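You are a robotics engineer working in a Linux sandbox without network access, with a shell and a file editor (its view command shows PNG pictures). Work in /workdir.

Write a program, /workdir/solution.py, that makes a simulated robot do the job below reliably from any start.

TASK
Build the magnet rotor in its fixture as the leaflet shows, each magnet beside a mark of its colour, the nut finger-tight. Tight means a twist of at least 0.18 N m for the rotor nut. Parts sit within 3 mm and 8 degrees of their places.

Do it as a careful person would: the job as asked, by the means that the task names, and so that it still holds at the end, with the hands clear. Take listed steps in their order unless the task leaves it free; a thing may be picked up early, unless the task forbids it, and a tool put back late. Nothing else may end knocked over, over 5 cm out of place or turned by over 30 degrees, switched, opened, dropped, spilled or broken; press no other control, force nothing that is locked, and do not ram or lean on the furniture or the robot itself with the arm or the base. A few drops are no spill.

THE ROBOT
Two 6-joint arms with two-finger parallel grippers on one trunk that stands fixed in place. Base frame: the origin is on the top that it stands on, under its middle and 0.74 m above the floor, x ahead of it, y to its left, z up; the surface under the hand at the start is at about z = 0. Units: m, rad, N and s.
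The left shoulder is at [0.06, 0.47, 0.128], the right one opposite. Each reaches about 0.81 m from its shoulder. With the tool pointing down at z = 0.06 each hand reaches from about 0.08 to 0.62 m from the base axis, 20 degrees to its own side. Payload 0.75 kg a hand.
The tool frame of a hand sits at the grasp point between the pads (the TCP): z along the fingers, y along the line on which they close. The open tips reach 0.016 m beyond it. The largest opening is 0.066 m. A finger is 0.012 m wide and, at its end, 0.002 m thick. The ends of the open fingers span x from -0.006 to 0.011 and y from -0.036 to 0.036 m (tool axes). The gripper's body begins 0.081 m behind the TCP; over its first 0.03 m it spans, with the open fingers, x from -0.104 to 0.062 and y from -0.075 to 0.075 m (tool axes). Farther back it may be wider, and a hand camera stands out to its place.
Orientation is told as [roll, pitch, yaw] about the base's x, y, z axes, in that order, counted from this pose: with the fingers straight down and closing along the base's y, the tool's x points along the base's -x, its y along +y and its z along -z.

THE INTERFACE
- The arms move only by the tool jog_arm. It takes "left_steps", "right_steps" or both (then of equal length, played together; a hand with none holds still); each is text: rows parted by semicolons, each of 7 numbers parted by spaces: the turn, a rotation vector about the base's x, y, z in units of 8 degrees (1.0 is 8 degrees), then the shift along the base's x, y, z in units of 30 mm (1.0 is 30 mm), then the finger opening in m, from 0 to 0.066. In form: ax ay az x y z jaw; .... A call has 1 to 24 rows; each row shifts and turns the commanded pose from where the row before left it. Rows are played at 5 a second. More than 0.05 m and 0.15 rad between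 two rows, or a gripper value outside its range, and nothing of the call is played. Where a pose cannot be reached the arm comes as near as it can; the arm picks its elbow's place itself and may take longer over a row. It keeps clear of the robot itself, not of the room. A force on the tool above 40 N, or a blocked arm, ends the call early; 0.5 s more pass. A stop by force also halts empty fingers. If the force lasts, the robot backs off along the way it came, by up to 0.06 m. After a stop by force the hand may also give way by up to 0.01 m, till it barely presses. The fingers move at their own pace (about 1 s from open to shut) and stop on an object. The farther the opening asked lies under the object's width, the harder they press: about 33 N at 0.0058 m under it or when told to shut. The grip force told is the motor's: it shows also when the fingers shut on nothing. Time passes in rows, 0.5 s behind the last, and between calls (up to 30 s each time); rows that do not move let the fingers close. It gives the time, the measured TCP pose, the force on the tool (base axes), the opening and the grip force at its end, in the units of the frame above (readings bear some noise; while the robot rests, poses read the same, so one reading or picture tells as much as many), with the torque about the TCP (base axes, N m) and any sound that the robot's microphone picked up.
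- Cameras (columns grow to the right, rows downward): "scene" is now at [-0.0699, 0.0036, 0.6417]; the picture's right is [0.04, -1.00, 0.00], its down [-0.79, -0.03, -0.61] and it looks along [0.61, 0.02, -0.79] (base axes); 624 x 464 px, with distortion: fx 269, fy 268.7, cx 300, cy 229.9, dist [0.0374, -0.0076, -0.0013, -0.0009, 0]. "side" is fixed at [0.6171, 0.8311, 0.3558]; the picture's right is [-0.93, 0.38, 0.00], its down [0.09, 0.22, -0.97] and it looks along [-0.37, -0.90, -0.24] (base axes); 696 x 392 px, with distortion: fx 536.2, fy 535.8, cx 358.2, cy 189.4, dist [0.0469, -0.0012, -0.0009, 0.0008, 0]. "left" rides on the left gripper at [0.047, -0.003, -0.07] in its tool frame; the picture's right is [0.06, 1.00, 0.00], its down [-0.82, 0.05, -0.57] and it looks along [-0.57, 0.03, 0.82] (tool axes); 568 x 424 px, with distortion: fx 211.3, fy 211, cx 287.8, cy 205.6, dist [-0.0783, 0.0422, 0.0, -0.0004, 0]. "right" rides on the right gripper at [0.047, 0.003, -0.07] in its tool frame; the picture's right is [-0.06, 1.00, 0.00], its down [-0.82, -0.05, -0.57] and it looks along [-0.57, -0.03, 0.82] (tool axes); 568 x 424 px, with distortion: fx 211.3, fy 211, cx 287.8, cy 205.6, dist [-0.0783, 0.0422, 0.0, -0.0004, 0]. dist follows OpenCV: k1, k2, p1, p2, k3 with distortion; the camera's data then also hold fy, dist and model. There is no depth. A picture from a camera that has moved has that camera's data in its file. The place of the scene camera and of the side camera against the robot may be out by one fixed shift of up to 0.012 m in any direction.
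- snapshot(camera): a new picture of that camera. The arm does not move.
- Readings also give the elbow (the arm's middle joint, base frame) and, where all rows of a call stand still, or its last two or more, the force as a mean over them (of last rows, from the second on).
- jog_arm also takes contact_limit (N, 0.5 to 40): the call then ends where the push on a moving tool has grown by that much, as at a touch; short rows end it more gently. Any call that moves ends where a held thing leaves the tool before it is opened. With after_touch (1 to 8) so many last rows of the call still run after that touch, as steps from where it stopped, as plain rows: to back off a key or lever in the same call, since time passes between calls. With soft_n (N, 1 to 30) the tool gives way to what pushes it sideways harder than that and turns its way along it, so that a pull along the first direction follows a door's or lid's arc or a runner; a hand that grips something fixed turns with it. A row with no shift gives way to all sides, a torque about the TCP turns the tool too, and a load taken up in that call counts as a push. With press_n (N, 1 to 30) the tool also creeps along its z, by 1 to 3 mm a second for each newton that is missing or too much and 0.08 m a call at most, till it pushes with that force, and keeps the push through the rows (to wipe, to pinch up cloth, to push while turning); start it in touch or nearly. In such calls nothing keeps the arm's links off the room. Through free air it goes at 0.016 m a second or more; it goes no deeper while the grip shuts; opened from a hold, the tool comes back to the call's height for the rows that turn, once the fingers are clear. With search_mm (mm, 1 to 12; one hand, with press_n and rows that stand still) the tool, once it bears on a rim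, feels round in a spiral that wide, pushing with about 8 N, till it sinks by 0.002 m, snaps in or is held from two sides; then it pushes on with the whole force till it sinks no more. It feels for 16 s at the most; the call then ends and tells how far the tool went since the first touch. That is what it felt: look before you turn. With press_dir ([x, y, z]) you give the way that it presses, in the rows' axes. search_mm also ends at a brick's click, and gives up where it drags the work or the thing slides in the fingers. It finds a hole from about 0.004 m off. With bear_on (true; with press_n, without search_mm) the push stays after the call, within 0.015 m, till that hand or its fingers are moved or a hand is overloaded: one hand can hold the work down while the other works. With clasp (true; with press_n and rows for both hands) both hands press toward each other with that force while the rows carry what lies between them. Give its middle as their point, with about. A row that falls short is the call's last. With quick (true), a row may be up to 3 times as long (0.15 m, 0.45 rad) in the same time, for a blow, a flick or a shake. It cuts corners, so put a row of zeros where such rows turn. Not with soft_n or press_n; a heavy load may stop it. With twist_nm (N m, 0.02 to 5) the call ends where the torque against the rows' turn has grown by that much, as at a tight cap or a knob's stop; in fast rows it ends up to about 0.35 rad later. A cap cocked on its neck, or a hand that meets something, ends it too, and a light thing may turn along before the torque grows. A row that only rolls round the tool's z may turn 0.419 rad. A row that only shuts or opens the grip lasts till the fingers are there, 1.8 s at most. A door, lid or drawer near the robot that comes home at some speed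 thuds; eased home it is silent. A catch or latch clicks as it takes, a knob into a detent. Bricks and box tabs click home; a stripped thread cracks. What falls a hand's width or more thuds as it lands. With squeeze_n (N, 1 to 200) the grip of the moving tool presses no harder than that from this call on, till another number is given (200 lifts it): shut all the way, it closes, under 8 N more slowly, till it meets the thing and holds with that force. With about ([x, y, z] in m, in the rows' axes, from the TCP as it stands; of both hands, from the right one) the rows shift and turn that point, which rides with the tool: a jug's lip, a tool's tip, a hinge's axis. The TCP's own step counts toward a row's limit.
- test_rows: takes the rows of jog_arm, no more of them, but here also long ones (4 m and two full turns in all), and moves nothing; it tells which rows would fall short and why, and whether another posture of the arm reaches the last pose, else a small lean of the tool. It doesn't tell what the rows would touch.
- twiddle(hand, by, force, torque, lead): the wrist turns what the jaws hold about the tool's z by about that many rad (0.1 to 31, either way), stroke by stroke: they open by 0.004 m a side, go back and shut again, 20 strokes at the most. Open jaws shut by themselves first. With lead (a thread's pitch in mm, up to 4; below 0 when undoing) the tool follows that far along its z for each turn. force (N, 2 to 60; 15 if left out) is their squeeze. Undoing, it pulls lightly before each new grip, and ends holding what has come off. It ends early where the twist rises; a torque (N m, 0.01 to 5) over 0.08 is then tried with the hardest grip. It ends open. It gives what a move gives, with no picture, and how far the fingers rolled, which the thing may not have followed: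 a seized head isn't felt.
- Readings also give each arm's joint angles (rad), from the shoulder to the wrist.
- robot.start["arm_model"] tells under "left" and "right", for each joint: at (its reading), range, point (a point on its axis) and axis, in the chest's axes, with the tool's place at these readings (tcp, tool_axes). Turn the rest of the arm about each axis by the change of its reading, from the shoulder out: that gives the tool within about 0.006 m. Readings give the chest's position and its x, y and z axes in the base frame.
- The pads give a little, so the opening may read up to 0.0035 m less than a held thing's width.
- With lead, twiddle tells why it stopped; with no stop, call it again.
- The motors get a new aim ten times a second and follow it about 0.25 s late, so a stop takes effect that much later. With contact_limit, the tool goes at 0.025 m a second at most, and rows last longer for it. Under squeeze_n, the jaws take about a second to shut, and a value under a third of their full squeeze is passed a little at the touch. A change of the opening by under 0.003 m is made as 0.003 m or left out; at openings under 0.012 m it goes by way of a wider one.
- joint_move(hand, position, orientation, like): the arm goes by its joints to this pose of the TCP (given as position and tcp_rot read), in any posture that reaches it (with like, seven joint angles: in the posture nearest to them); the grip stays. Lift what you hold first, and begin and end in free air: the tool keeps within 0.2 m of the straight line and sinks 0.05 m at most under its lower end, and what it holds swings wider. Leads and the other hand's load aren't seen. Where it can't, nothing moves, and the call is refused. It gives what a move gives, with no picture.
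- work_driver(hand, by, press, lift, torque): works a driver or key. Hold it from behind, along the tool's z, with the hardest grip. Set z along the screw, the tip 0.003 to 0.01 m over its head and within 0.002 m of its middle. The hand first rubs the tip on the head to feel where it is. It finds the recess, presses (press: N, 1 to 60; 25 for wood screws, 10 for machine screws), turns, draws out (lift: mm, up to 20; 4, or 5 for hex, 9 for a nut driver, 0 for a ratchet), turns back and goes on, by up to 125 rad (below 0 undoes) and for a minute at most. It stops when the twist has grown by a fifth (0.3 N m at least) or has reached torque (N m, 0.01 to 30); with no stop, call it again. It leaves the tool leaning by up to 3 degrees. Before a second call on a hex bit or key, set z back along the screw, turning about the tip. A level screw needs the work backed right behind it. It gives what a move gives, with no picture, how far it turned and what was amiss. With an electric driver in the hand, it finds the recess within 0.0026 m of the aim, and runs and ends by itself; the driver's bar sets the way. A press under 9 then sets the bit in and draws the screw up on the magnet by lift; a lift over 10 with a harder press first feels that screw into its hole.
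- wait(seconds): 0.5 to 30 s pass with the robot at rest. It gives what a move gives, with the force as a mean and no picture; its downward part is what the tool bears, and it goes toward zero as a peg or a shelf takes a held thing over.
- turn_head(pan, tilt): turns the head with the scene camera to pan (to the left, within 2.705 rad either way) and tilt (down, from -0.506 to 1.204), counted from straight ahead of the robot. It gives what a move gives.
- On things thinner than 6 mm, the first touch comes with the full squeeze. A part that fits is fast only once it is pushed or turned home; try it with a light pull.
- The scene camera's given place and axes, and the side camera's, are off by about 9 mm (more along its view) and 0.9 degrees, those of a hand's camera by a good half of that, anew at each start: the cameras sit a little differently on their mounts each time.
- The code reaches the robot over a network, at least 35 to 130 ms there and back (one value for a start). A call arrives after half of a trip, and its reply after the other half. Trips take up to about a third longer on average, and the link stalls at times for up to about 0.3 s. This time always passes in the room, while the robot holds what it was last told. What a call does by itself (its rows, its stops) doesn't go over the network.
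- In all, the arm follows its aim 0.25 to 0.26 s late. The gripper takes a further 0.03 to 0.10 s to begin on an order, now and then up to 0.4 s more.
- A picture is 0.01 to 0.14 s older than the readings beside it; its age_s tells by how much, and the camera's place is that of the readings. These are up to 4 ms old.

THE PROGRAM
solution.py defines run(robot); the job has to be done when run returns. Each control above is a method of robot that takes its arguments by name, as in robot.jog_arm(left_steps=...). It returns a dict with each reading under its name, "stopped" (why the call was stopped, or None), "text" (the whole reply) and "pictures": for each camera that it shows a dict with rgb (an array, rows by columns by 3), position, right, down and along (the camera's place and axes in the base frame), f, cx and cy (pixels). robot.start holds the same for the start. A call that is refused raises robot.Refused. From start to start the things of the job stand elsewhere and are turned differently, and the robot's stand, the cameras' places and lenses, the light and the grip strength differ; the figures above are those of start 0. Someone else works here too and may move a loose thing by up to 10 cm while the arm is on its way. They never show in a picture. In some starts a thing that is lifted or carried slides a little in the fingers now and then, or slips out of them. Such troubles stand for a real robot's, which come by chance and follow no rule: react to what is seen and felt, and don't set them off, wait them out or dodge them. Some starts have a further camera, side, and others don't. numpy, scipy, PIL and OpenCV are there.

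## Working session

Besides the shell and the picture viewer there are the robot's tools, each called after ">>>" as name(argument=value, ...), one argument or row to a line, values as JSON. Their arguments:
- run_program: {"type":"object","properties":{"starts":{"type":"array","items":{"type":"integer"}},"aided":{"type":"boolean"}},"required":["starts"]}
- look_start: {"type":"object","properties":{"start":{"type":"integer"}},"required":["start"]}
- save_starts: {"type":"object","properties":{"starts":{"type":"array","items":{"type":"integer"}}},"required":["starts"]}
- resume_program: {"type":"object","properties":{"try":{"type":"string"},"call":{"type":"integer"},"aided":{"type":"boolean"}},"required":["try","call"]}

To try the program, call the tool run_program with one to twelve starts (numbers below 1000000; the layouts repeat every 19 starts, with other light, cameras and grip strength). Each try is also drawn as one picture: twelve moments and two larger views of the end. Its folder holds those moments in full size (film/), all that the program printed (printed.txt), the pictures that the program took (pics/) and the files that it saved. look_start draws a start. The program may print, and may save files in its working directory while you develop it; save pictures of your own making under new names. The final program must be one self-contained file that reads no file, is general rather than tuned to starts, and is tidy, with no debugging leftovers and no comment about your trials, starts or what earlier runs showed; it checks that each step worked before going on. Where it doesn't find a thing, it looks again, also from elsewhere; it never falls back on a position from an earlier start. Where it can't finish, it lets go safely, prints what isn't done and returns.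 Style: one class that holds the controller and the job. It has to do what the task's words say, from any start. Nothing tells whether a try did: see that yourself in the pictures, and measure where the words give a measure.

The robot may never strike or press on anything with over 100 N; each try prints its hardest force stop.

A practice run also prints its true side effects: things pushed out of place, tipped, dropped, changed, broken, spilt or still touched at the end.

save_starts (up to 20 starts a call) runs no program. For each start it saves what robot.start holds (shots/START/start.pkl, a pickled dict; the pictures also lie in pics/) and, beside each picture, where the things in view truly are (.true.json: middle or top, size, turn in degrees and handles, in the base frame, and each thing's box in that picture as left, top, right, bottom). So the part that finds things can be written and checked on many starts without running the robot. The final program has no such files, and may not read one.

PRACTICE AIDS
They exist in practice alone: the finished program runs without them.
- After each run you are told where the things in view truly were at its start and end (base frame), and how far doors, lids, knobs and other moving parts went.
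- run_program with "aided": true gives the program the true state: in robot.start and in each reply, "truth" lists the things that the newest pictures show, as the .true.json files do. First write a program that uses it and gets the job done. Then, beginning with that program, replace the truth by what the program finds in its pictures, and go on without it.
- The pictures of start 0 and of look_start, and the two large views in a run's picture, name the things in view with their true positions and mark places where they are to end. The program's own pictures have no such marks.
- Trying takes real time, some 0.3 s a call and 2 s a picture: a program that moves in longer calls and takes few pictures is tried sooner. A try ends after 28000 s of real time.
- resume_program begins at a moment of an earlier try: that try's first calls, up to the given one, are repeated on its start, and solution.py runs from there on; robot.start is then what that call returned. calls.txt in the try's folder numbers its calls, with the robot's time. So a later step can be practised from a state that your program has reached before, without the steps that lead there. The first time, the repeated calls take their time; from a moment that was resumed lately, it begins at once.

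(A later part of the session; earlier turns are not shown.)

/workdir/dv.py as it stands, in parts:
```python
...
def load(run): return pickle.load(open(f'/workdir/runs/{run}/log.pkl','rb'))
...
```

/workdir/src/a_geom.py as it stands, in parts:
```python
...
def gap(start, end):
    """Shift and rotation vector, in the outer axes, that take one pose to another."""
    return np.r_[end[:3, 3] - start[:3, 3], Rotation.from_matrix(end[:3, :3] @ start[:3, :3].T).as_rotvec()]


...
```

```bash
cd /workdir && tail -c +29001 src/e_job.py; cat dv.py
```

```text
# dev helpers on top of the program's sources
import glob,pickle
for _f in sorted(glob.glob('/workdir/src/[a-z]_*.py')): exec(compile(open(_f).read(),_f,'exec'))
np.set_printoptions(suppress=True,linewidth=200)
def load(run): return pickle.load(open(f'/workdir/runs/{run}/log.pkl','rb'))
def fmt(M): v=gap(np.eye(4),M); return f'{np.round(v[:3]*1e3,2)} {np.round(v[3:]/DEG,2)}'
def grid(ims,cols):
    h=max(i.shape[0] for i in ims);w=max(i.shape[1] for i in ims)
    ims=[cv2.copyMakeBorder(i,0,h-i.shape[0],0,w-i.shape[1],0) for i in ims]
    while len(ims)%cols: ims.append(ims[0]*0)
    return np.vstack([np.hstack(ims[i:i+cols]) for i in range(0,len(ims),cols)])
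def show(view,items,S=3,pad=8,size=None,txt=None):
    """items: list of (frame, model)"""
    im=cv2.resize(view.image[...,::-1].clip(0,255).astype(np.uint8),None,fx=S,fy=S,interpolation=cv2.INTER_CUBIC); U=[]
    for k,(fr,model) in enumerate(items):
        E=model(apply(inverse(fr),view.pose[:3,3])); u=project(view,apply(fr,E[:,:3])); ok=in_sight(view,u); U.append(u[ok] if ok.any() else u)
        for p in u[ok]: cv2.circle(im,tuple(np.round(((p+.5)*S-.5)*16).astype(int)),14,[(255,0,255),(255,255,0),(0,255,255)][k%3],-1,cv2.LINE_AA,4)
    if pad is not None:
        U=np.vstack(U); lo=(np.clip(U.min(0)-pad,0,400)*S).astype(int); hi=(np.maximum(U.max(0)+pad,lo/S+20)*S).astype(int); im=im[lo[1]:hi[1],lo[0]:hi[0]]
    if size: im=cv2.resize(im,None,fx=size/max(im.shape[:2]),fy=size/max(im.shape[:2]),interpolation=cv2.INTER_AREA)
    im=np.ascontiguousarray(im)
    if txt: cv2.putText(im,txt,(2,13),0,.45,(255,255,255),1)
    return im
def bundle(views,model,par,free,reaches=(3,2,1.5,1.5),doubt=None):
    """views: [view,frame]; model(par,eye)"""
    n0=len(free)
    for reach in reaches:
        obs=[]
        for v,fr in views:
            eye=apply(inverse(fr),v.pose[:3,3]); obs.append((eye,*trace(v,fr,model(par,eye),reach)))
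        def f(j,xp,xv):
            p=dict(par); p.update({k:par[k]+xp[i] for i,k in enumerate(free)}); eye,q,n,ok,_=obs[j]
            return ((project(views[j][0],apply(views[j][1]@twist(xv),model(p,eye)[ok,:3]))-q[ok])*n[ok]).sum(1)
        x=np.zeros(n0+6*len(views)); Js=[]
        for j in range(len(views)):
            r=f(j,x[:n0],np.zeros(6)); Js.append((r,np.array([(f(j,u[:n0]*1e-6,u[n0:]*1e-6)-r)/1e-6 for u in np.eye(n0+6)]).T,np.r_[np.arange(n0),n0+6*j+np.arange(6)]))
        for it in range(8):
            H=np.diag(np.r_[np.full(n0,1e3),np.tile(np.array(doubt if doubt is not None else [1]*6,float)**-2,len(views))]); g=H@x; R=[]
            for r,J,ix in Js:
                r=r+J@x[ix]; w=1/(1+(r/(reach/4))**2); H[np.ix_(ix,ix)]+=J.T@(J*w[:,None]); g[ix]+=J.T@(w*r); R.append(r)
            x-=np.linalg.solve(H,g)
        for i,k in enumerate(free): par[k]+=x[i]
        for j,v in enumerate(views): v[1]=v[1]@twist(x[n0+6*j:][:6])
    print('med',np.median(np.abs(np.concatenate(R))).round(3),{k:round(float(par[k])*1e3,2) for k in par})
def rectify(view,frame,half,res):
    g=[np.arange(-h,h+res/2,res) for h in half]; A,B=np.meshgrid(-g[0],-g[1],indexing='ij')
    return np.ascontiguousarray(sample(view.image,project(view,apply(frame,np.stack([A,B,0*A],-1))))[...,::-1].clip(0,255).astype(np.uint8))
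def plot(series,title='',size=(420,230)):
    w,h=size; im=np.full((h,w,3),255,np.uint8); S=[np.asarray(s,float) for s in series]
    lo=min(s.min() for s in S); hi=max(s.max() for s in S)+1e-9
    st=10**np.floor(np.log10((hi-lo)/2)); st*=[1,2,5][int((hi-lo)/st>6)+int((hi-lo)/st>12)]
    Yp=lambda v:(h-8-(v-lo)/(hi-lo)*(h-24))
    for g in np.arange(np.ceil(lo/st)*st,hi,st): cv2.line(im,(0,int(Yp(g))),(w,int(Yp(g))),(220,220,220)); cv2.putText(im,f'{g:.3g}',(0,int(Yp(g))),0,.35,(0,0,0))
    for s,c in zip(S,[(0,0,0),(0,0,255),(255,0,0),(0,160,0)]):
        p=np.c_[30+np.arange(len(s))*(w-34)/max(len(s)-1,1),Yp(s)].astype(np.int32); cv2.polylines(im,[p],False,c)
        for q in p: cv2.circle(im,tuple(q),2,c,-1)
    cv2.putText(im,title,(40,12),0,.45,(0,0,0)); return im
def views(run):
    out=[]
    for tag,d,fr in pickle.load(open(glob.glob(f'/workdir/runs/{run}*')[0]+'/views.pkl','rb')):
        v=SimpleNamespace(**d); v.image=v.image.astype(np.float32); v.light=v.image**GAMMA; out.append((tag,v,fr))
    return out
```

```bash
cd /workdir && python - <<'E'
s=open('dv.py').read()
s=s.replace("for _f in sorted(glob.glob('/workdir/src/[a-z]_*.py')): exec(compile(open(_f).read(),_f,'exec'))","exec(compile(''.join(open(_f).read() for _f in sorted(glob.glob('/workdir/src/[a-z]_*.py'))),'src','exec'))")
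open('dv.py','w').write(s)
E
ls runs; cat d3.py; cat runs/014*/log.txt | cut -c1-330 | head -150
```

```text
002_start3
003_start3
004_start3
005_start11
005_start30
006_start7
007_start7
008_start7
009_start7
010_start7
011_start7
012_start7
014_start11
def run(robot):
    b=RotorBuilder(robot); out=[]
    arm=b.arms[0]; b.glide(b.arms[1],tool_pose([.25,.4,.25],0))
    G=tool_pose([.22,.0,.14],0)
    b.glide(arm,G); a=q0=solve(arm.chain,G)
    back=np.array([.012,-.04,-.03,.014,.03,.01]); R=np.array([0,0,0,0,0,.08])
    def rec(tag): out.append((tag,arm.aim.copy(),arm.joints.copy(),arm.read.copy()))
    for k in range(20): b.play(arm,[a+back,a+back,a+back*.6,a+back*.25,a,a]); rec('A')
    for k in range(20): b.play(arm,[a+back,a+back,a+back*.6,a+back*.25,a,a+R,a,a]); rec('R')
    for k in range(20): b.play(arm,[a+back,a+back,a+back*.6,a+back*.25,a,a,a,a,a,a,a,a]); rec('W')
    for k in range(20): b.play(arm,[a+back,a+back,a,a]); rec('F')
    for k in range(20): b.play(arm,[a]); rec('0')
    pickle.dump((robot.start,out),open('sys.pkl','wb'))
2 calibrate_camera True q0.69 [-0.1  3.6 -2.3] [-0.3  0.1  0.3]
5 calibrate_camera True q1.00 [ 5.2  0.2 -3.6] [-0.   0.1 -0.4]
8 survey fixture[278 -38] tray[ 242 -248] shaft[458 168] core[396  12] ring[236  66] nut[ 442 -202] stand[266 146]
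===== shaft None
8 plan_pick shaft left direct=True lean 0
16 sight #0 l fixture_edges q0.99 [-19.  -12.    0.1] [-0.  -0.   1.2]
20 sight #1 l fixture_edges q0.99 [-0.   1.   0.1] [-0.  -0.  -0.5]
26 sight #2 l shaft_edges q0.80 [-4.7 -8.8 -1.7] [-0.1 -0.  -0. ]
31 sight #3 l shaft_edges q0.77 [-0.5  0.6  0.7] [0. 0. 0.]
34 sight #4 l shaft_edges q0.77 [0.4 0.1 0.2] [-0.1  0.1 -0. ]
36 sight #5 l shaft_edges q0.87 [ 0.8  0.  -0.3] [-0.1  0.1 -0.1]
39 sight #6 l shaft_edges q0.86 [0.1 0.  0.6] [ 0.1  0.1 -0. ]
42 sight #7 l shaft_edges q0.84 [ 0.1 -0.5 -0.1] [-0.  0. -0.]
44 sight #8 l shaft_edges q0.88 [ 0.  -0.4 -0.1] [-0.  0.  0.]
46 sight #9 l shaft_edges q0.83 [-0.5  0.3 -0.4] [0.  0.1 0. ]
46 find_key -108
46 plan_pick shaft left direct=True lean 0
54 sight #10 l shaft_edges q0.82 [0.7 0.8 0.7] [ 0.  -0.1  0. ]
55 sight #11 l shaft_edges q0.84 [-0.3  0.2 -0.2] [0.1 0.  0. ]
60 settle FAILED [-0.3  0.2 -2.2] [0.1 0.  0.2]
64 held #12 shaft q0.85 w15.3 [-0.  -0.7  0.2] [-0.7 -0.1 -0. ]
74 held #13 shaft q0.82 w15.3 [0.  0.2 0.2] [ 0.1 -0.1 -0. ]
74 sight #14 l fixture_edges q1.00 [0.  0.2 0. ] [-0.  0. -0.]
75 held #15 shaft q0.83 w15.3 [-0.   0.  -0.1] [ 0.   0.1 -0. ]
75 sight #16 l fixture_edges q0.99 [-0.   0.3 -0.2] [-0.1  0.1 -0. ]
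86 settle FAILED [-0.4  0.3 -2.2] [ 0.2 -0.2 -0.1]
112 lower shaft settle10 ~(-0.4,0.3,28.8) (-1.2,-0.7,26.6) (0.3,-1.0,25.4) (0.4,-1.1,25.3) (0.4,-1.2,25.2) (0.5,-1.5,28.0) (-0.3,1.0,27.0) (-1.3,-0.6,26.7) (0.8,-2.8,27.8) (0.5,-0.3,22.4) (1.0,-1.1,21.4) (0.9,-0.6,16.7) (0.8,-0.7,16.5) (1.0,-1.1,14.5) (1.2,-1.1,13.3) (1.1,-0.9,8.2) (1.0,-0.6,2.9) (0.8,-0.5,1.7) (0.8,-0.5,1.8) F 
127 survey fixture[278 -38] tray[ 242 -248] stand[266 146] core[396  12] ring[236  66] nut[ 442 -202]
===== core None
127 plan_pick core left direct=False lean 17
137 sight #17 l core_edges q1.00 [ 0.3 -0.6  0.9] [-0.1 -0.1  0. ]
137 plan_pick core left direct=False lean 17
143 sight #18 l core_edges q0.99 [-0.  -0.5  0.1] [ 0.1  0.1 -0. ]
146 sight #19 l core_edges q0.99 [0.2 0.  0.1] [0.1 0.1 0. ]
155 held #20 core q1.00 w57.5 [-0.1 -0.   0.3] [0.4 0.2 0.1]
171 held #21 core q0.95 w57.5 [-0.1 -0.1  0.1] [0.  0.3 0.2]
185 lower core settle10 ~(0.5,-0.8,3.4) (0.3,0.4,-0.2) (0.3,0.3,-0.2) F [-0.6, 4.8, 0.5]
191 plan_pick core right direct=True lean 0
208 sight #22 r fixture_edges q0.72 [-18.6 -15.6   0.4] [ 0.  -0.   0.7]
214 sight #23 r core_edges q1.00 [3.6 5.2 1.6] [ 0.2 -0.2 -0.1]
214 plan_pick core right direct=True lean 0
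222 sight #24 r core_edges q1.00 [ 0.2 -0.5  0.1] [-2.9 -0.5 -0.6]
223 sight #25 r core_edges q1.00 [ 0.4 -1.9  0.3] [-2.9 -0.6 -0.1]
229 held #26 core q1.00 w57.8 [ 0.7 -0.9  0.2] [-2.8 -0.5 -0.2]
239 held #27 core q0.99 w57.8 [ 0.  -0.1  0. ] [-0.1 -0.  -0. ]
239 sight #28 r fixture_edges q1.00 [-0.   3.8  0.3] [-0.4  0.3  0.9]
242 held #29 core q0.99 w57.8 [-0.1  0.   0. ] [-0.  -0.1  0. ]
242 sight #30 r fixture_edges q1.00 [0.4 2.7 0.3] [-0.4  0.4  0.7]
268 lower core settle1 ~(-0.5,0.0,75.9) (1.1,1.7,71.5) (0.7,0.4,67.5) (-0.5,0.5,62.6) (1.1,-0.1,58.8) (0.8,-0.4,53.9) (-0.3,-0.1,47.0) (-0.5,0.2,41.9) (-0.6,-0.4,36.6) (-0.3,-0.1,32.8) (-0.4,-0.3,27.7) (-0.2,-0.1,23.4) (0.0,0.0,17.0) (-0.2,-0.3,12.5) (0.4,-0.4,6.9) (0.5,-0.5,2.1) (1.3,-0.5,-0.4) (1.3,-0.6,-0.4) F [1.3, 1.7, 7.5]
===== red 1
272 plan_pick red right direct=True lean 0
277 travel miss [-1.9  1.1  5.5]
277 sight #31 r tray_edges q0.91 [ 1.5  0.2 -1.3] [-0.2  1.   2.1]
283 sight #32 r magnet_edgesred0.016 q0.91 [11.1 -2.  -9.9] [-1.1 -0.  -0.9]
288 sight #33 r magnet_edgesred0.016 q0.91 [-1.8  1.4  1.8] [1.2 0.2 0.4]
294 held #34 red q0.97 w3.7 [-0.4 -0.6  1. ] [-0.1  1.5  0.1]
302 held #35 red q0.83 w3.7 [ 0.2  0.1 -0.5] [-0.1 -0.1 -0.1]
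302 sight #36 r core_edges[] q1.00 [ 6.8 -2.3  0.2] [0.  0.3 0.3]
304 held #37 red q0.77 w3.7 [ 0.3  0.3 -0.5] [-0.1  0.2 -0.1]
304 sight #38 r core_edges[] q0.98 [5.7 0.1 0.1] [0.  0.2 0.3]
314 settle FAILED [-1.3 -0.9  0.7] [-0.2 -0.1 -0. ]
328 lower red settle10 ~(-1.6,-0.2,43.7) (-1.1,1.2,39.4) (-0.7,2.7,39.1) (-0.6,2.7,39.0) (0.7,1.3,37.6) (0.8,0.2,34.7) (0.9,-0.1,32.2) (0.6,-0.2,29.0) (0.5,-0.2,25.2) (1.0,0.3,21.2) F [0.9, 1.7, 5.0]
===== red 3
332 plan_pick red right direct=True lean 0
336 sight #39 r tray_edges q0.94 [ 7.1  2.3 -0.4] [ 0.  -0.6  2.4]
341 sight #40 r magnet_edgesred0.016 q0.97 [-1.7  0.2  4.4] [ 0.5 -0.5 -1.5]
343 sight #41 r magnet_edgesred0.016 q0.88 [ 5.2 -2.  -9.2] [-1.1 -0.2 -0.8]
351 held #42 red q1.00 w3.7 [-1.  -0.2  0.6] [0.1 0.8 0. ]
359 held #43 red q0.97 w3.7 [-0.3 -0.   0.1] [ 0.1 -0.  -0.1]
359 sight #44 r core_edges[1] q0.99 [ 4.6 -2.7 -0.1] [0.2 0.1 0. ]
363 held #45 red q1.00 w3.7 [ 0.7 -0.  -0.7] [-0.2 -0.4 -0.1]
363 sight #46 r core_edges[1] q0.98 [ 4.5 -1.7  0. ] [-0.2  0.1  0.2]
373 lower red settle1 ~(0.2,0.0,43.1) (0.4,0.2,38.2) (-0.2,-0.1,35.3) (0.1,-0.2,32.6) (0.1,-0.1,29.6) (-0.1,-0.4,24.6) (-0.2,0.2,21.9) F [0.8, 1.5, 4.0]
===== red 5
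378 plan_pick red right direct=True lean 0
383 sight #47 r tray_edges q1.00 [-2.9 -3.3 -0.3] [-0.4 -0.6  2.3]
388 sight #48 r magnet_edgesred0.016 q0.94 [  6.9  -0.8 -11.2] [-0.3 -0.1 -1.7]
390 sight #49 r magnet_edgesred0.016 q0.85 [ 3.3 -1.9 -7.4] [-1.6 -0.2 -0.4]
395 held #50 red q0.97 w3.7 [-0.7  0.   0.8] [ 0.3  0.7 -0. ]
402 held #51 red q0.75 w3.7 [ 0.4  0.2 -1.2] [-0.3 -0.2 -0.1]
402 sight #52 r core_edges[1, 3] q0.99 [ 3.1 -0.4  0.1] [-0.1  0.   0.1]
404 held #53 red q0.91 w3.7 [-0.  -0.4  0.3] [ 0.1 -0.2 -0. ]
404 sight #54 r core_edges[1, 3] q0.96 [ 3.6  0.  -0.1] [-0.   0.   0.1]
420 lower red settle8 ~(-0.1,0.4,42.4) (-0.4,0.2,38.8) (0.6,0.4,35.6) (0.2,-0.1,30.3) (0.3,-0.4,26.0) (0.2,-0.4,21.5) F [0.7, 1.4, 4.7]
===== blue 0
425 plan_pick blue right direct=True lean 0
429 sight #55 r tray_edges q0.93 [3.5 0.1 0. ] [ 1.2 -0.5  2.2]
434 sight #56 r magnet_edgesblue0.016 q0.85 [ 2.9  0.2 -5.6] [1.3 0.1 0.3]
434 sight #57 r magnet_edgesblue0.016 q0.85 [ 3.3  0.4 -7. ] [1.2 0.2 0.2]
439 held #58 blue q1.00 w3.7 [-0.   0.1 -0.8] [-0.1  0.  -0.1]
448 held #59 blue q1.00 w3.7 [-0.5 -0.1  0.3] [ 0.1  0.6 -0. ]
448 sight #60 r core_edges[1, 3, 5] q0.94 [ 4.  -2.1 -0. ] [ 0. -0.  0.]
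450 held #61 blue q0.81 w3.7 [0.2 0.1 0.5] [ 0.3 -0.9  0.1]
450 sight #62 r core_edges[1, 3, 5] q0.99 [ 4.2 -2.6 -0.2] [ 0.1  0.1 -0. ]
464 lower blue settle5 ~(0.2,-0.1,42.7) (0.3,0.8,37.1) (-0.3,0.5,33.6) (-0.0,0.5,31.4) (-0.3,-0.3,27.7) (0.2,0.2,24.4) (0.2,0.4,22.1) F [1.7, 2.5, 5.0]
===== blue 2
468 plan_pick blue right direct=True lean 0
474 sight #63 r tray_edges q0.96 [-1.7 -1.9 -0.4] [ 0.8 -0.3  2.2]
479 sight #64 r magnet_edgesblue0.016 q0.82 [ 1.5  1.  -3.1] [-0.1  0.2  0.9]
480 sight #65 r magnet_edgesblue0.016 q0.82 [ 4.4 -0.6 -8.1] [ 0.5 -0.1 -0.6]
486 held #66 blue q1.00 w3.7 [-0.3  0.  -0.6] [-0.1  0.2 -0.1]
495 held #67 blue q0.97 w3.7 [ 0.1  0.1 -0.9] [-0.3  0.9 -0.2]
495 sight #68 r core_edges[1, 3, 5, 0] q0.98 [ 6.3 -0.5  0. ] [-0.   0.1  0. ]
497 held #69 blue q0.91 w3.7 [ 0.3 -0.  -0.7] [-0.2  0.1 -0.1]
497 sight #70 r core_edges[1, 3, 5, 0] q0.93 [ 6.1 -0.5 -0.2] [-0.1 -0.1 -0. ]
508 settle FAILED [-0.9 -0.   1.1] [-0.2  0.1  0.1]
515 lower blue settle10 ~(-0.8,-0.5,44.1) (-0.1,1.0,37.5) (0.7,0.6,32.9) (0.5,0.5,28.9) (0.0,-0.1,23.3) F [2.0, 3.7, 4.4]
===== blue 4
519 plan_pick blue right direct=True lean 0
524 sight #71 r tray_edges q0.99 [0.4 1.9 0.5] [-1.4 -0.5  2.3]
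529 sight #72 r magnet_edgesblue0.016 q0.94 [ 1.2  0.1 -3.1] [ 1.  -0.2  0.2]
531 sight #73 r magnet_edgesblue0.016 q0.91 [ 3.   0.4 -5.6] [ 1.   0.  -0.2]
540 held #74 blue q1.00 w3.7 [-0.  -0.2 -0.1] [ 0.   0.2 -0.1]
547 held #75 blue q0.77 w3.7 [-0.3  0.  -0.1] [-0.1  0.9 -0.1]
547 sight #76 r core_edges[1, 3, 5, 0, 2] q0.99 [4.8 0.2 0. ] [-0.   0.  -0.2]
551 held #77 blue q0.77 w3.7 [ 0.4 -0.1 -0.2] [ 0.1 -0.4 -0. ]
551 sight #78 r core_edges[1, 3, 5, 0, 2] q0.96 [4.6 0.4 0. ] [-0.1 -0.1 -0.3]
586 lower blue settle5 ~(0.1,-0.2,42.9) (0.9,0.9,39.3) (0.2,2.2,38.9) (-0.2,1.7,38.9) (-0.3,2.1,38.8) (-0.7,1.6,38.6) (0.1,2.5,38.5) (0.4,2.2,38.6) (0.6,2.3,38.5) (-0.4,1.9,38.6) (0.8,2.6,38.6) (-0.7,1.8,38.3) (0.4,2.8,38.3) (0.6,2.7,38.6) (0.6,1.8,38.3) (0.7,1.6,38.6) (1.0,3.2,38.8) (-0.5,1.1,38.3) (1.2,3.1,38.6) (0.1,2.1,38.5)
):
  File "solution.py", line 1326, in run
    try: b.build()
         ~~~~~~~^^
  File "solution.py", line 1262, in build
    self.fit_part(name, slot)
    ~~~~~~~~~~~~~^^^^^^^^^^^^
  File "solution.py", line 1322, in fp2
    def fp2(*a): P('=====',*a); return fp(*a)
                                       ~~^^^^
  File "solution.py", line 1240, in fit_part
    self.mount(arm, slot)
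    ~~~~~~~~~~^^^^^^^^^^^
  File "solution.py", line 1206, in mount
    self.lower(arm, seat, item.mouth, item.stop, 0.0004 if name in ("shaft", "red", "blue") else 0.0008)
    ~~~~~~~~~~^^^^^^^^^^^^^^^^^^^^^^^^^^^^^^^^^^^^^^^^^^^^^^^^^^^^^^^^^^^^^^^^^^^^^^^^^^^^^^^^^^^^^^^^^^
  File "solution.py", line 1318, in lo2
    try: lo(arm,seat,*a,**k)
         ~~^^^^^^^^^^^^^^^^^
  File "solution.py", line 1143, in lower
    raise Trouble(f"the {arm.load} does not go in")
<run_path>.Trouble: the blue does not go in
```

View /workdir/start0/pics/000_scene.png

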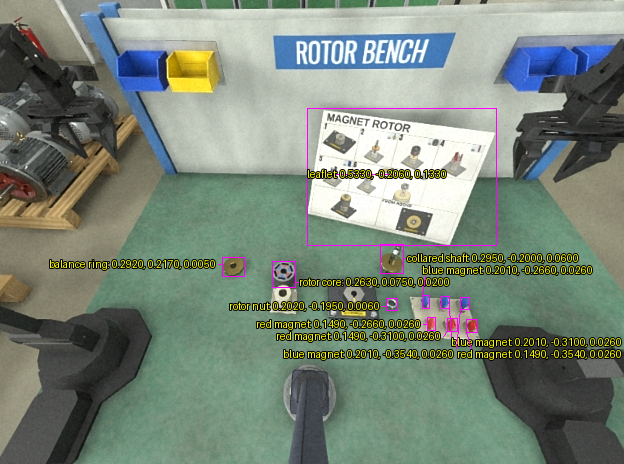

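```bash
cd /workdir && cat > t6.py <<'E'
from dv import *
for run in ('009_start7','010_start7'):
    st,out=pickle.load(open(f'runs/{run}/sys.pkl','rb'))
    print(run,len(out),sorted(set(o[0] for o in out)))
st,out=pickle.load(open(f'runs/010_start7/sys.pkl','rb'))
G=out[0][3]
for tag,aim,j,read in out[::1]:
    g=gap(G,read)
    if tag in 'AW0': print(tag,np.round(g[:3]*1e3,1),np.round(g[3:]*1e3,1),np.round((j-aim)*1e3,1))
print(st['text'])
E
python t6.py; ls runs/014*; head -30 runs/014*/calls.txt | cut -c1-250
```

```text
009_start7 88 ['Ax', 'Ay', 'Az', 'B']
010_start7 100 ['0', 'A', 'F', 'R', 'W']
A [0. 0. 0.] [0. 0. 0.] [  3.7 -16.6  16.1  -2.5  -7.8  -1.1]
A [ 0.7  0.3 -1.1] [-2. -4. -1.] [  4.4 -13.8  15.2  -6.9  -9.    0.9]
A [ 0.4  0.  -0.6] [-0.  0. -1.] [  2.9 -15.9  17.   -2.5  -9.3  -0.9]
A [ 0.7  0.9 -0.3] [ 2. -4. -2.] [  4.2 -14.8  14.1  -5.6 -10.8   1.6]
A [ 0.9  0.8 -0.4] [ 0. -2. -2.] [  3.3 -12.8  11.2  -4.4  -7.3   0.6]
A [ 1.4  0.9 -0.5] [ 0. -5. -0.] [  3.5 -12.6  11.2  -7.2  -8.4  -1. ]
A [ 1.3  0.3 -1.9] [-4. -2. -3.] [  2.7 -10.8  12.8  -5.7  -7.1   1.1]
A [ 0.7  0.7 -0.1] [ 4. -4. -2.] [  3.8 -17.1  17.3  -5.  -13.5   1.2]
A [ 1.1  0.5 -1. ] [ 0. -6.  0.] [  4.2 -14.6  16.1  -8.2 -11.7  -0.2]
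A [ 0.7  0.4 -0.5] [ 0. -2. -0.] [  3.4 -14.6  14.5  -4.4  -8.8  -1.3]
A [ 1.1  0.6 -0.1] [ 2. -4. -1.] [  3.3 -15.5  14.6  -5.6 -10.5  -0.3]
A [ 0.7  0.7 -0.2] [ 0. -5. -0.] [  4.7 -14.3  13.   -7.2  -8.6   0.3]
A [0.8 0.7 0.1] [ 0. -4. -1.] [  4.2 -14.   11.5  -6.3  -7.    0.6]
A [1.5 1.  0.2] [ 1. -5. -3.] [  3.3 -13.    9.5  -6.9  -7.3   1.7]
A [ 2.7  0.1 -0.1] [-2. -5. -1.] [  0.8 -12.5   9.8  -7.9  -5.2  -2.7]
A [ 2.1  0.4 -1.8] [-4. -7. -0.] [  3.1 -10.7  12.4 -10.4  -8.4  -1.1]
A [1.6 0.9 0.1] [ 2. -5.  0.] [  2.9 -14.   11.5  -6.6  -9.3  -1.7]
A [ 2.3  0.6 -1.1] [-2. -2. -2.] [  0.7 -10.1   9.   -5.   -5.9  -1.9]
A [ 2.2  0.3 -1. ] [-2. -4. -0.] [  1.5 -11.9  11.7  -6.9  -7.5  -3. ]
A [2.  0.9 0. ] [ 0. -6.  0.] [  2.8 -12.2   8.9  -8.2  -6.9  -1.7]
W [ 4.4  0.1 -0.8] [  0. -11.  -3.] [ -0.4 -13.2  13.2 -12.9 -11.8  -1.5]
W [ 4.2  0.8 -0.3] [ 0. -7. -3.] [-1.1 -9.9  6.1 -9.1 -6.7 -2.5]
W [ 4.3  0.5 -0.3] [ 2. -9. -1.] [ -1.  -13.   11.2 -10.3 -11.3  -4.3]
W [ 4.8  0.8 -1.8] [ -2. -11.  -2.] [ -0.5  -8.2   8.4 -13.5 -10.1  -2.5]
W [ 4.5  0.7 -0.5] [-2. -9. -0.] [ -0.8  -8.9   5.1 -11.6  -5.5  -4.9]
W [ 4.4  0.5 -0.8] [ 0. -9. -3.] [ -0.9 -11.2   9.9 -11.   -9.9  -2.2]
W [ 5.3  0.9 -1.6] [  2. -11.  -3.] [ -1.9 -10.3  11.1 -12.2 -14.5  -3. ]
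W [ 4.6  0.9 -0.4] [  3. -10.  -1.] [ -1.1 -12.   10.  -10.9 -12.3  -4.3]
W [ 4.7  0.8 -0.4] [  2. -10.  -1.] [ -1.2 -11.5   9.2 -11.3 -11.   -4.4]
W [ 5.8  0.7 -0.4] [ 0. -7. -1.] [-4.3 -8.2  3.6 -9.  -6.  -7.6]
W [ 5.4  0.2 -1.2] [  0. -11.  -1.] [ -2.3 -11.4  11.7 -12.9 -12.1  -5.4]
W [ 5.5  0.6 -3. ] [ -3. -12.  -2.] [ -1.5  -7.2  10.7 -14.8 -12.8  -3.3]
W [ 5.1  0.6 -1.3] [ -1.9 -10.   -0. ] [ -1.6  -8.5   7.1 -12.6  -8.3  -5.7]
W [ 6.6  0.2 -1.6] [ -1.9 -12.   -0. ] [ -4.   -8.5   8.2 -14.4 -10.   -7.9]
W [ 6.7  0.1 -2.2] [ -2.9 -12.   -0. ] [ -4.1  -7.8   9.  -14.8 -10.6  -8. ]
W [ 6.   0.8 -0.2] [ 0. -9.  0.] [ -3.8  -8.1   2.8 -10.9  -5.9  -8.1]
W [ 5.9  0.6 -0.9] [-2. -9. -0.] [ -3.5  -7.3   3.8 -11.6  -5.9  -7.7]
W [ 6.1  0.7 -0.6] [  0. -11.  -2.] [ -3.3  -8.8   5.3 -12.9  -8.4  -5.4]
W [ 6.3  0.8 -0.1] [ -2. -11.  -2.] [ -3.4  -6.8   0.3 -13.5  -3.5  -5.4]
W [ 6.2  0.8 -1.4] [  0.1 -11.    0. ] [ -3.4  -8.1   6.8 -12.8 -10.6  -7.5]
0 [ 6.3  0.3 -0.4] [ -2. -14.  -3.] [ -2.5  -9.4   5.6 -16.4  -7.2  -3.4]
0 [ 6.3  0.2 -0.7] [ -2. -14.  -3.] [ -2.6  -9.6   7.1 -16.4  -8.4  -3.4]
0 [ 6.1  0.2 -0.8] [ -2. -14.  -3.] [ -2.2  -9.9   7.8 -16.4  -8.8  -3. ]
0 [ 6.1  0.2 -1. ] [ -3. -14.  -3.] [ -2.1  -9.1   7.1 -16.7  -8.   -2.9]
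0 [ 6.1  0.1 -1.2] [ -3. -14.  -3.] [ -2.2  -9.4   8.3 -16.7  -8.9  -2.9]
0 [ 6.3  0.1 -1.3] [ -3. -14.  -3.] [ -2.5  -9.1   8.2 -16.7  -9.   -3.3]
0 [ 6.3  0.1 -1.5] [ -3. -14.  -3.] [ -2.5  -9.    8.7 -16.7  -9.7  -3.3]
0 [ 6.3  0.  -1.6] [ -5.  -14.   -3.1] [ -2.3  -7.9   7.1 -17.4  -7.4  -3. ]
0 [ 6.3  0.  -1.8] [ -5.  -14.   -3.1] [ -2.3  -7.8   7.7 -17.4  -8.   -3. ]
0 [ 6.2 -0.3 -2.3] [ -5.  -14.   -3.1] [ -2.3  -8.9  11.2 -17.4 -10.4  -3. ]
0 [ 6.2 -0.3 -2.4] [ -5.  -14.   -3.1] [ -2.3  -8.9  11.5 -17.4 -10.7  -3. ]
0 [ 6.2 -0.3 -2.6] [ -5.  -14.   -3.1] [ -2.3  -8.8  12.1 -17.4 -11.3  -3. ]
0 [ 6.2 -0.3 -2.7] [ -5.  -14.   -3.1] [ -2.3  -8.8  12.4 -17.4 -11.6  -3. ]
0 [ 6.3 -0.4 -2.8] [ -5.  -14.   -3.1] [ -2.6  -9.   13.1 -17.4 -12.1  -3.2]
0 [ 6.3 -0.3 -2.9] [ -7.  -14.   -3.1] [ -2.3  -7.1  10.2 -18.   -9.3  -2.9]
0 [ 6.3 -0.3 -3. ] [ -7.  -14.   -3.1] [ -2.3  -7.1  10.5 -18.   -9.6  -2.9]
0 [ 6.3 -0.3 -3.1] [ -7.  -14.   -3.1] [ -2.3  -7.1  10.8 -18.   -9.9  -2.8]
0 [ 6.3 -0.3 -3.2] [ -7.  -14.   -3.1] [ -2.3  -7.   11.1 -18.  -10.2  -2.8]
0 [ 6.3 -0.3 -3.3] [ -7.  -14.   -3.1] [ -2.3  -7.   11.4 -18.  -10.6  -2.8]
0 [ 6.3 -0.4 -3.4] [ -7.  -14.   -3.1] [ -2.3  -7.3  12.3 -18.  -11.1  -2.9]
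time_s: 0.0
left_position: [0.3351, 0.1095, 0.2223]
left_tcp_rot: [0.014, 0.009, -0.005]
left_wrist_force: [-0.2, -0.1, -0.6]
left_moment: [-0.01, 0.01, -0.02]
left_width: 0.066
left_finger_force: 0.2
left_joint angles: [0.92, 0.347, 0.0, 1.115, 0.0, 1.695, 0.913]
left_elbow: [0.156, 0.344, 0.39]
right_position: [0.3059, -0.1771, 0.2923]
right_tcp_rot: [-0.01, 0.007, 0.003]
right_wrist_force: [-0.2, -0.2, -0.6]
right_moment: [0.01, 0.02, -0.01]
right_width: 0.066
right_finger_force: 0.0
right_joint angles: [0.873, 0.117, 0.0, 1.208, 0.0, 1.831, 0.867]
right_elbow: [0.1199, -0.3981, 0.4191]
chest position: [-0.0001, -0.0001, 0.1279]
chest axes: [[1.0, -0.0004, 0.0], [0.0004, 1.0, 0.0], [0.0, 0.0, 1.0]]
head pan, tilt: [0.236, 1.096]
calls.txt
film
film.png
log.txt
pics
printed.txt
solution.py
views.pkl
1 2.2 s jog_arm
2 2.4 s snapshot
3 4.9 s jog_arm
4 5.0 s snapshot
5 6.4 s turn_head
6 6.5 s snapshot
7 7.9 s turn_head
8 8.0 s snapshot
9 12.6 s jog_arm
10 14.9 s jog_arm
11 16.3 s jog_arm
12 16.5 s snapshot
13 18.8 s jog_arm
14 20.3 s jog_arm
15 20.4 s snapshot
16 21.9 s jog_arm
17 24.4 s jog_arm
18 26.3 s jog_arm
19 26.4 s snapshot
20 28.4 s jog_arm
21 30.9 s jog_arm
22 31.0 s snapshot
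23 33.5 s jog_arm
24 33.7 s snapshot
25 36.2 s jog_arm
26 36.3 s snapshot
27 38.8 s jog_arm
28 38.9 s snapshot
29 41.5 s jog_arm
30 41.6 s snapshot
```

```bash
cd /workdir && ls runs/008* runs/007* && cat d2.py d1.py | head -60 && cat b10.py | head -40
```

```text
runs/007_start7:
calls.txt
film
film.png
log.txt
pics
printed.txt
solution.py

runs/008_start7:
calls.txt
film
film.png
log.txt
pics
printed.txt
solution.py
sys.pkl
def run(robot):
    b=RotorBuilder(robot); out=[]
    arm=b.arms[0]; b.glide(b.arms[1],tool_pose([.25,.4,.25],0))
    b.glide(arm,tool_pose([.22,.03,.14],0)); b.glide(arm,tool_pose([.22,.03,.14],0)); a0=arm.aim.copy()
    note=b.note
    def note2(r): out.append((arm.aim.copy(),{k:v for k,v in r.items() if k!='pictures'})); return note(r)
    b.note=note2
    amp=np.array([.008,.03,.045,.014,.014,.01])
    tri=np.r_[np.arange(0,1,.1),np.arange(1,-1,-.1),np.arange(-1,1.01,.1)]
    for s in tri: b.play(arm,[a0+s*amp*[1,-1,1,1,-1,1]]*3)
    for i in range(3): b.note(robot.wait(seconds=2))
    for s in (0,-1,0,1,0,-.8,0,.8,0,-.6,0,.6,0,-.4,0,.4,0):
        b.play(arm,[a0+s*amp*[1,-1,1,1,-1,1]]*1); b.note(robot.wait(seconds=.5)); b.note(robot.wait(seconds=2))
    pickle.dump((robot.start,out),open('sys.pkl','wb'))
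def run(robot):
    b=RotorBuilder(robot); rng=np.random.default_rng(0)
    T=[t for t in robot.start['truth'] if t['name']=='blue magnet']; c=np.mean([t['centre'] for t in T],0)*[1,1,0]+[.009,.21,0]
    for arm in b.arms:
        b.glide(arm,tool_pose([.25,.4*(1 if arm.side=='left' else -1),.25],0)); P(arm.side,b.calibrate_camera(arm),fmt(arm.mount)); arm.errors[12:14]=c[:2]
    for arm in b.arms:
        def sight():
            v=b.look(arm); g=b.fixture_pose(arm)
            if arm.doubt[12,12]>1e-4 and not arm.errors[:6].any(): g=slide(v,fixture_edges,g,50); g,q=fit(v,fixture_edges,g,[.02]*3+[.06]*3,(10,7,5))
            g,q=fit(v,fixture_edges,g,[.01]*3+[.05]*3); P(' sight',round(q,2),fmt(inverse(b.fixture_pose(arm))@g)); g=b.learn_errors(arm,v,g,landmark=True)
            P('   after',fmt(g),np.round(arm.errors[:6]/DEG,2),np.round(arm.errors[6:9]*1e3,2),np.round(arm.errors[9:12]/DEG,2))
        def go(G,**k):
            for i in range(8):
                q0=arm.joints.copy(); qg=solve(arm.chain,G)-arm.errors[:6]
                b.glide(arm,G,**k); m=gap(b.tool(arm),G)
                P('  ',i,'miss',np.round(m[:3]*1e3,1),'want',np.round((qg-q0)*1e3,1),'err',np.round((qg-arm.joints)*1e3,1),'b',np.round(arm.lag[:,0]*1e3,1),'h',np.round(arm.lag[:,1]*1e3,1),b.stopped or '')
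                if norm(m[:2])<.0004 and abs(m[2])<.001: break
        b.glide(arm,tool_pose(c+[0,0,.16],0)); sight()
        for z,yaw in ((.13,0),(.13,.6),(.09,-.5)):
            F=b.fixture_pose(arm); G=F@tool_pose([0,0,z],yaw); P('goal',z,yaw); go(G); sight()
            for d in ([0,0,-.005],[.001,0,0],[0,.001,0],[-.002,-.002,0],[0,0,-.005],[0,0,.004],[0,0,-.006]):
                G=pose(d)@G; P('step',d); go(G,pace=.004)
            sight()
        b.glide(arm,pose([0,0,.07])@b.tool(arm),tool_pose([.25,.4*(1 if arm.side=='left' else -1),.25],0))
from dv import *
def fixm(p,eye):
    out=[]
    for k in range(4):
        d,w=(p['D'],p['W']) if k%2==0 else (p['W'],p['D'])
        z=p['z0'] if eye@bearing(k*np.pi/2)>d else p['zt']
        out.append(moved(turn(k*np.pi/2*Z),line((d,-w,z),(d,w,z),18,TO_TABLE,.08)))
    out.append(oblong(p['lx0'],p['lx1'],p['ly'],p['zl'],(3,16),FROM_YELLOW))
    for k in range(6): out.append(moved(turn(k*np.pi/3*Z),line((p['af'],-.0125,p['h']),(p['af'],.0125,p['h']),8,TO_DARK)))
    out.append(arc(p['r'],p['h'],16,TO_BRIGHT,-2.4,2.4))
    out.append(oblong(p['sx0'],p['sx1'],p['sw'],p['h'],(4,1),FROM_YELLOW,.25))
    return np.vstack(out)
def corem(p,eye):
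    a=heading(eye)
    out=[arc(p['R'],p['h'],48,ANY)]
    for k in range(6):
        out.append(moved(turn(k*np.pi/3*Z),oblong(p['s0'],p['s1'],p['sw'],p['h'],(3,7),TO_BRIGHT)))
        out.append(moved(turn(k*np.pi/3*Z),oblong(p['m0'],p['m1'],p['mw'],p['h'],(2,3),FROM_COLOUR['red' if k%2 else 'blue'],.25)))
    out.append(arc(p['r'],p['h'],16,TO_BRIGHT,-2.4,2.4))
    return np.vstack(out)
if __name__=='__main__':
  ms,gs,par=pickle.load(open('b8.pkl','rb'))
  Ls={r:load(r) for r in ('005_start11','005_start30')}
  par=dict(D=.05,W=.06,z0=0.,zt=.0045,lx0=-.043,lx1=-.033,ly=.028,zl=.006,af=.022,h=.034,r=.00715,sx0=-.0217,sx1=-.0118,sw=.0017)
  views=[]
  for m,g in zip(ms,gs):
    v=to_view(Ls[m[0]][m[1]][2]['pictures'][m[3]]); g,q=fit(v,lambda e:fixm(par,e),g@pose([0,0,.004]),[.01]*3+[.05]*3); views.append([v,g])
  bundle(views,fixm,par,[k for k in par if k not in('D','zl')],(2,1.5,1.5))
  pickle.dump((ms,[g for v,g in views],par),open('b10.pkl','wb'))
  cp=dict(R=.029,h=.04,s0=.0184,s1=.0236,sw=.0091,m0=.01256,m1=.0168,mw=.00454,r=.0079); cv=[];F=[]
  for m,(v,g) in zip(ms,views):
    c=g@pose([.126,.043,0])@turn(210*DEG*Z); u=project(v,apply(c,corem(cp,Z)[:,:3]))
    if u.min()<0 or u[:,0].max()>568 or u[:,1].max()>200: continue
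    c=slide(v,lambda e:corem(cp,e),c,8); c,q=fit(v,lambda e:corem(cp,e),c,[.01]*3+[.03]*3)
    if q>.7: cv.append([v,c]);F.append(g)
  for i in (2,3):
    tag,h,o,rd=load('004_start3')[i]; v=to_view(o['pictures'][h]); c=pose([.345,.145,0])@turn(88*DEG*Z)
    c=slide(v,lambda e:corem(cp,e),c,36); c,q=fit(v,lambda e:corem(cp,e),c,[.01]*3+[.06]*3,(6,4,3,2,1.5)); print(q); cv.append([v,c])
  bundle(cv,corem,cp,[k for k in cp if k not in('R','h')],(2,1.5,1.5))
  for (v,c),g in zip(cv,F): print(fmt(inverse(g)@c@pose([0,0,.04])@turn(-210*DEG*Z)))
```

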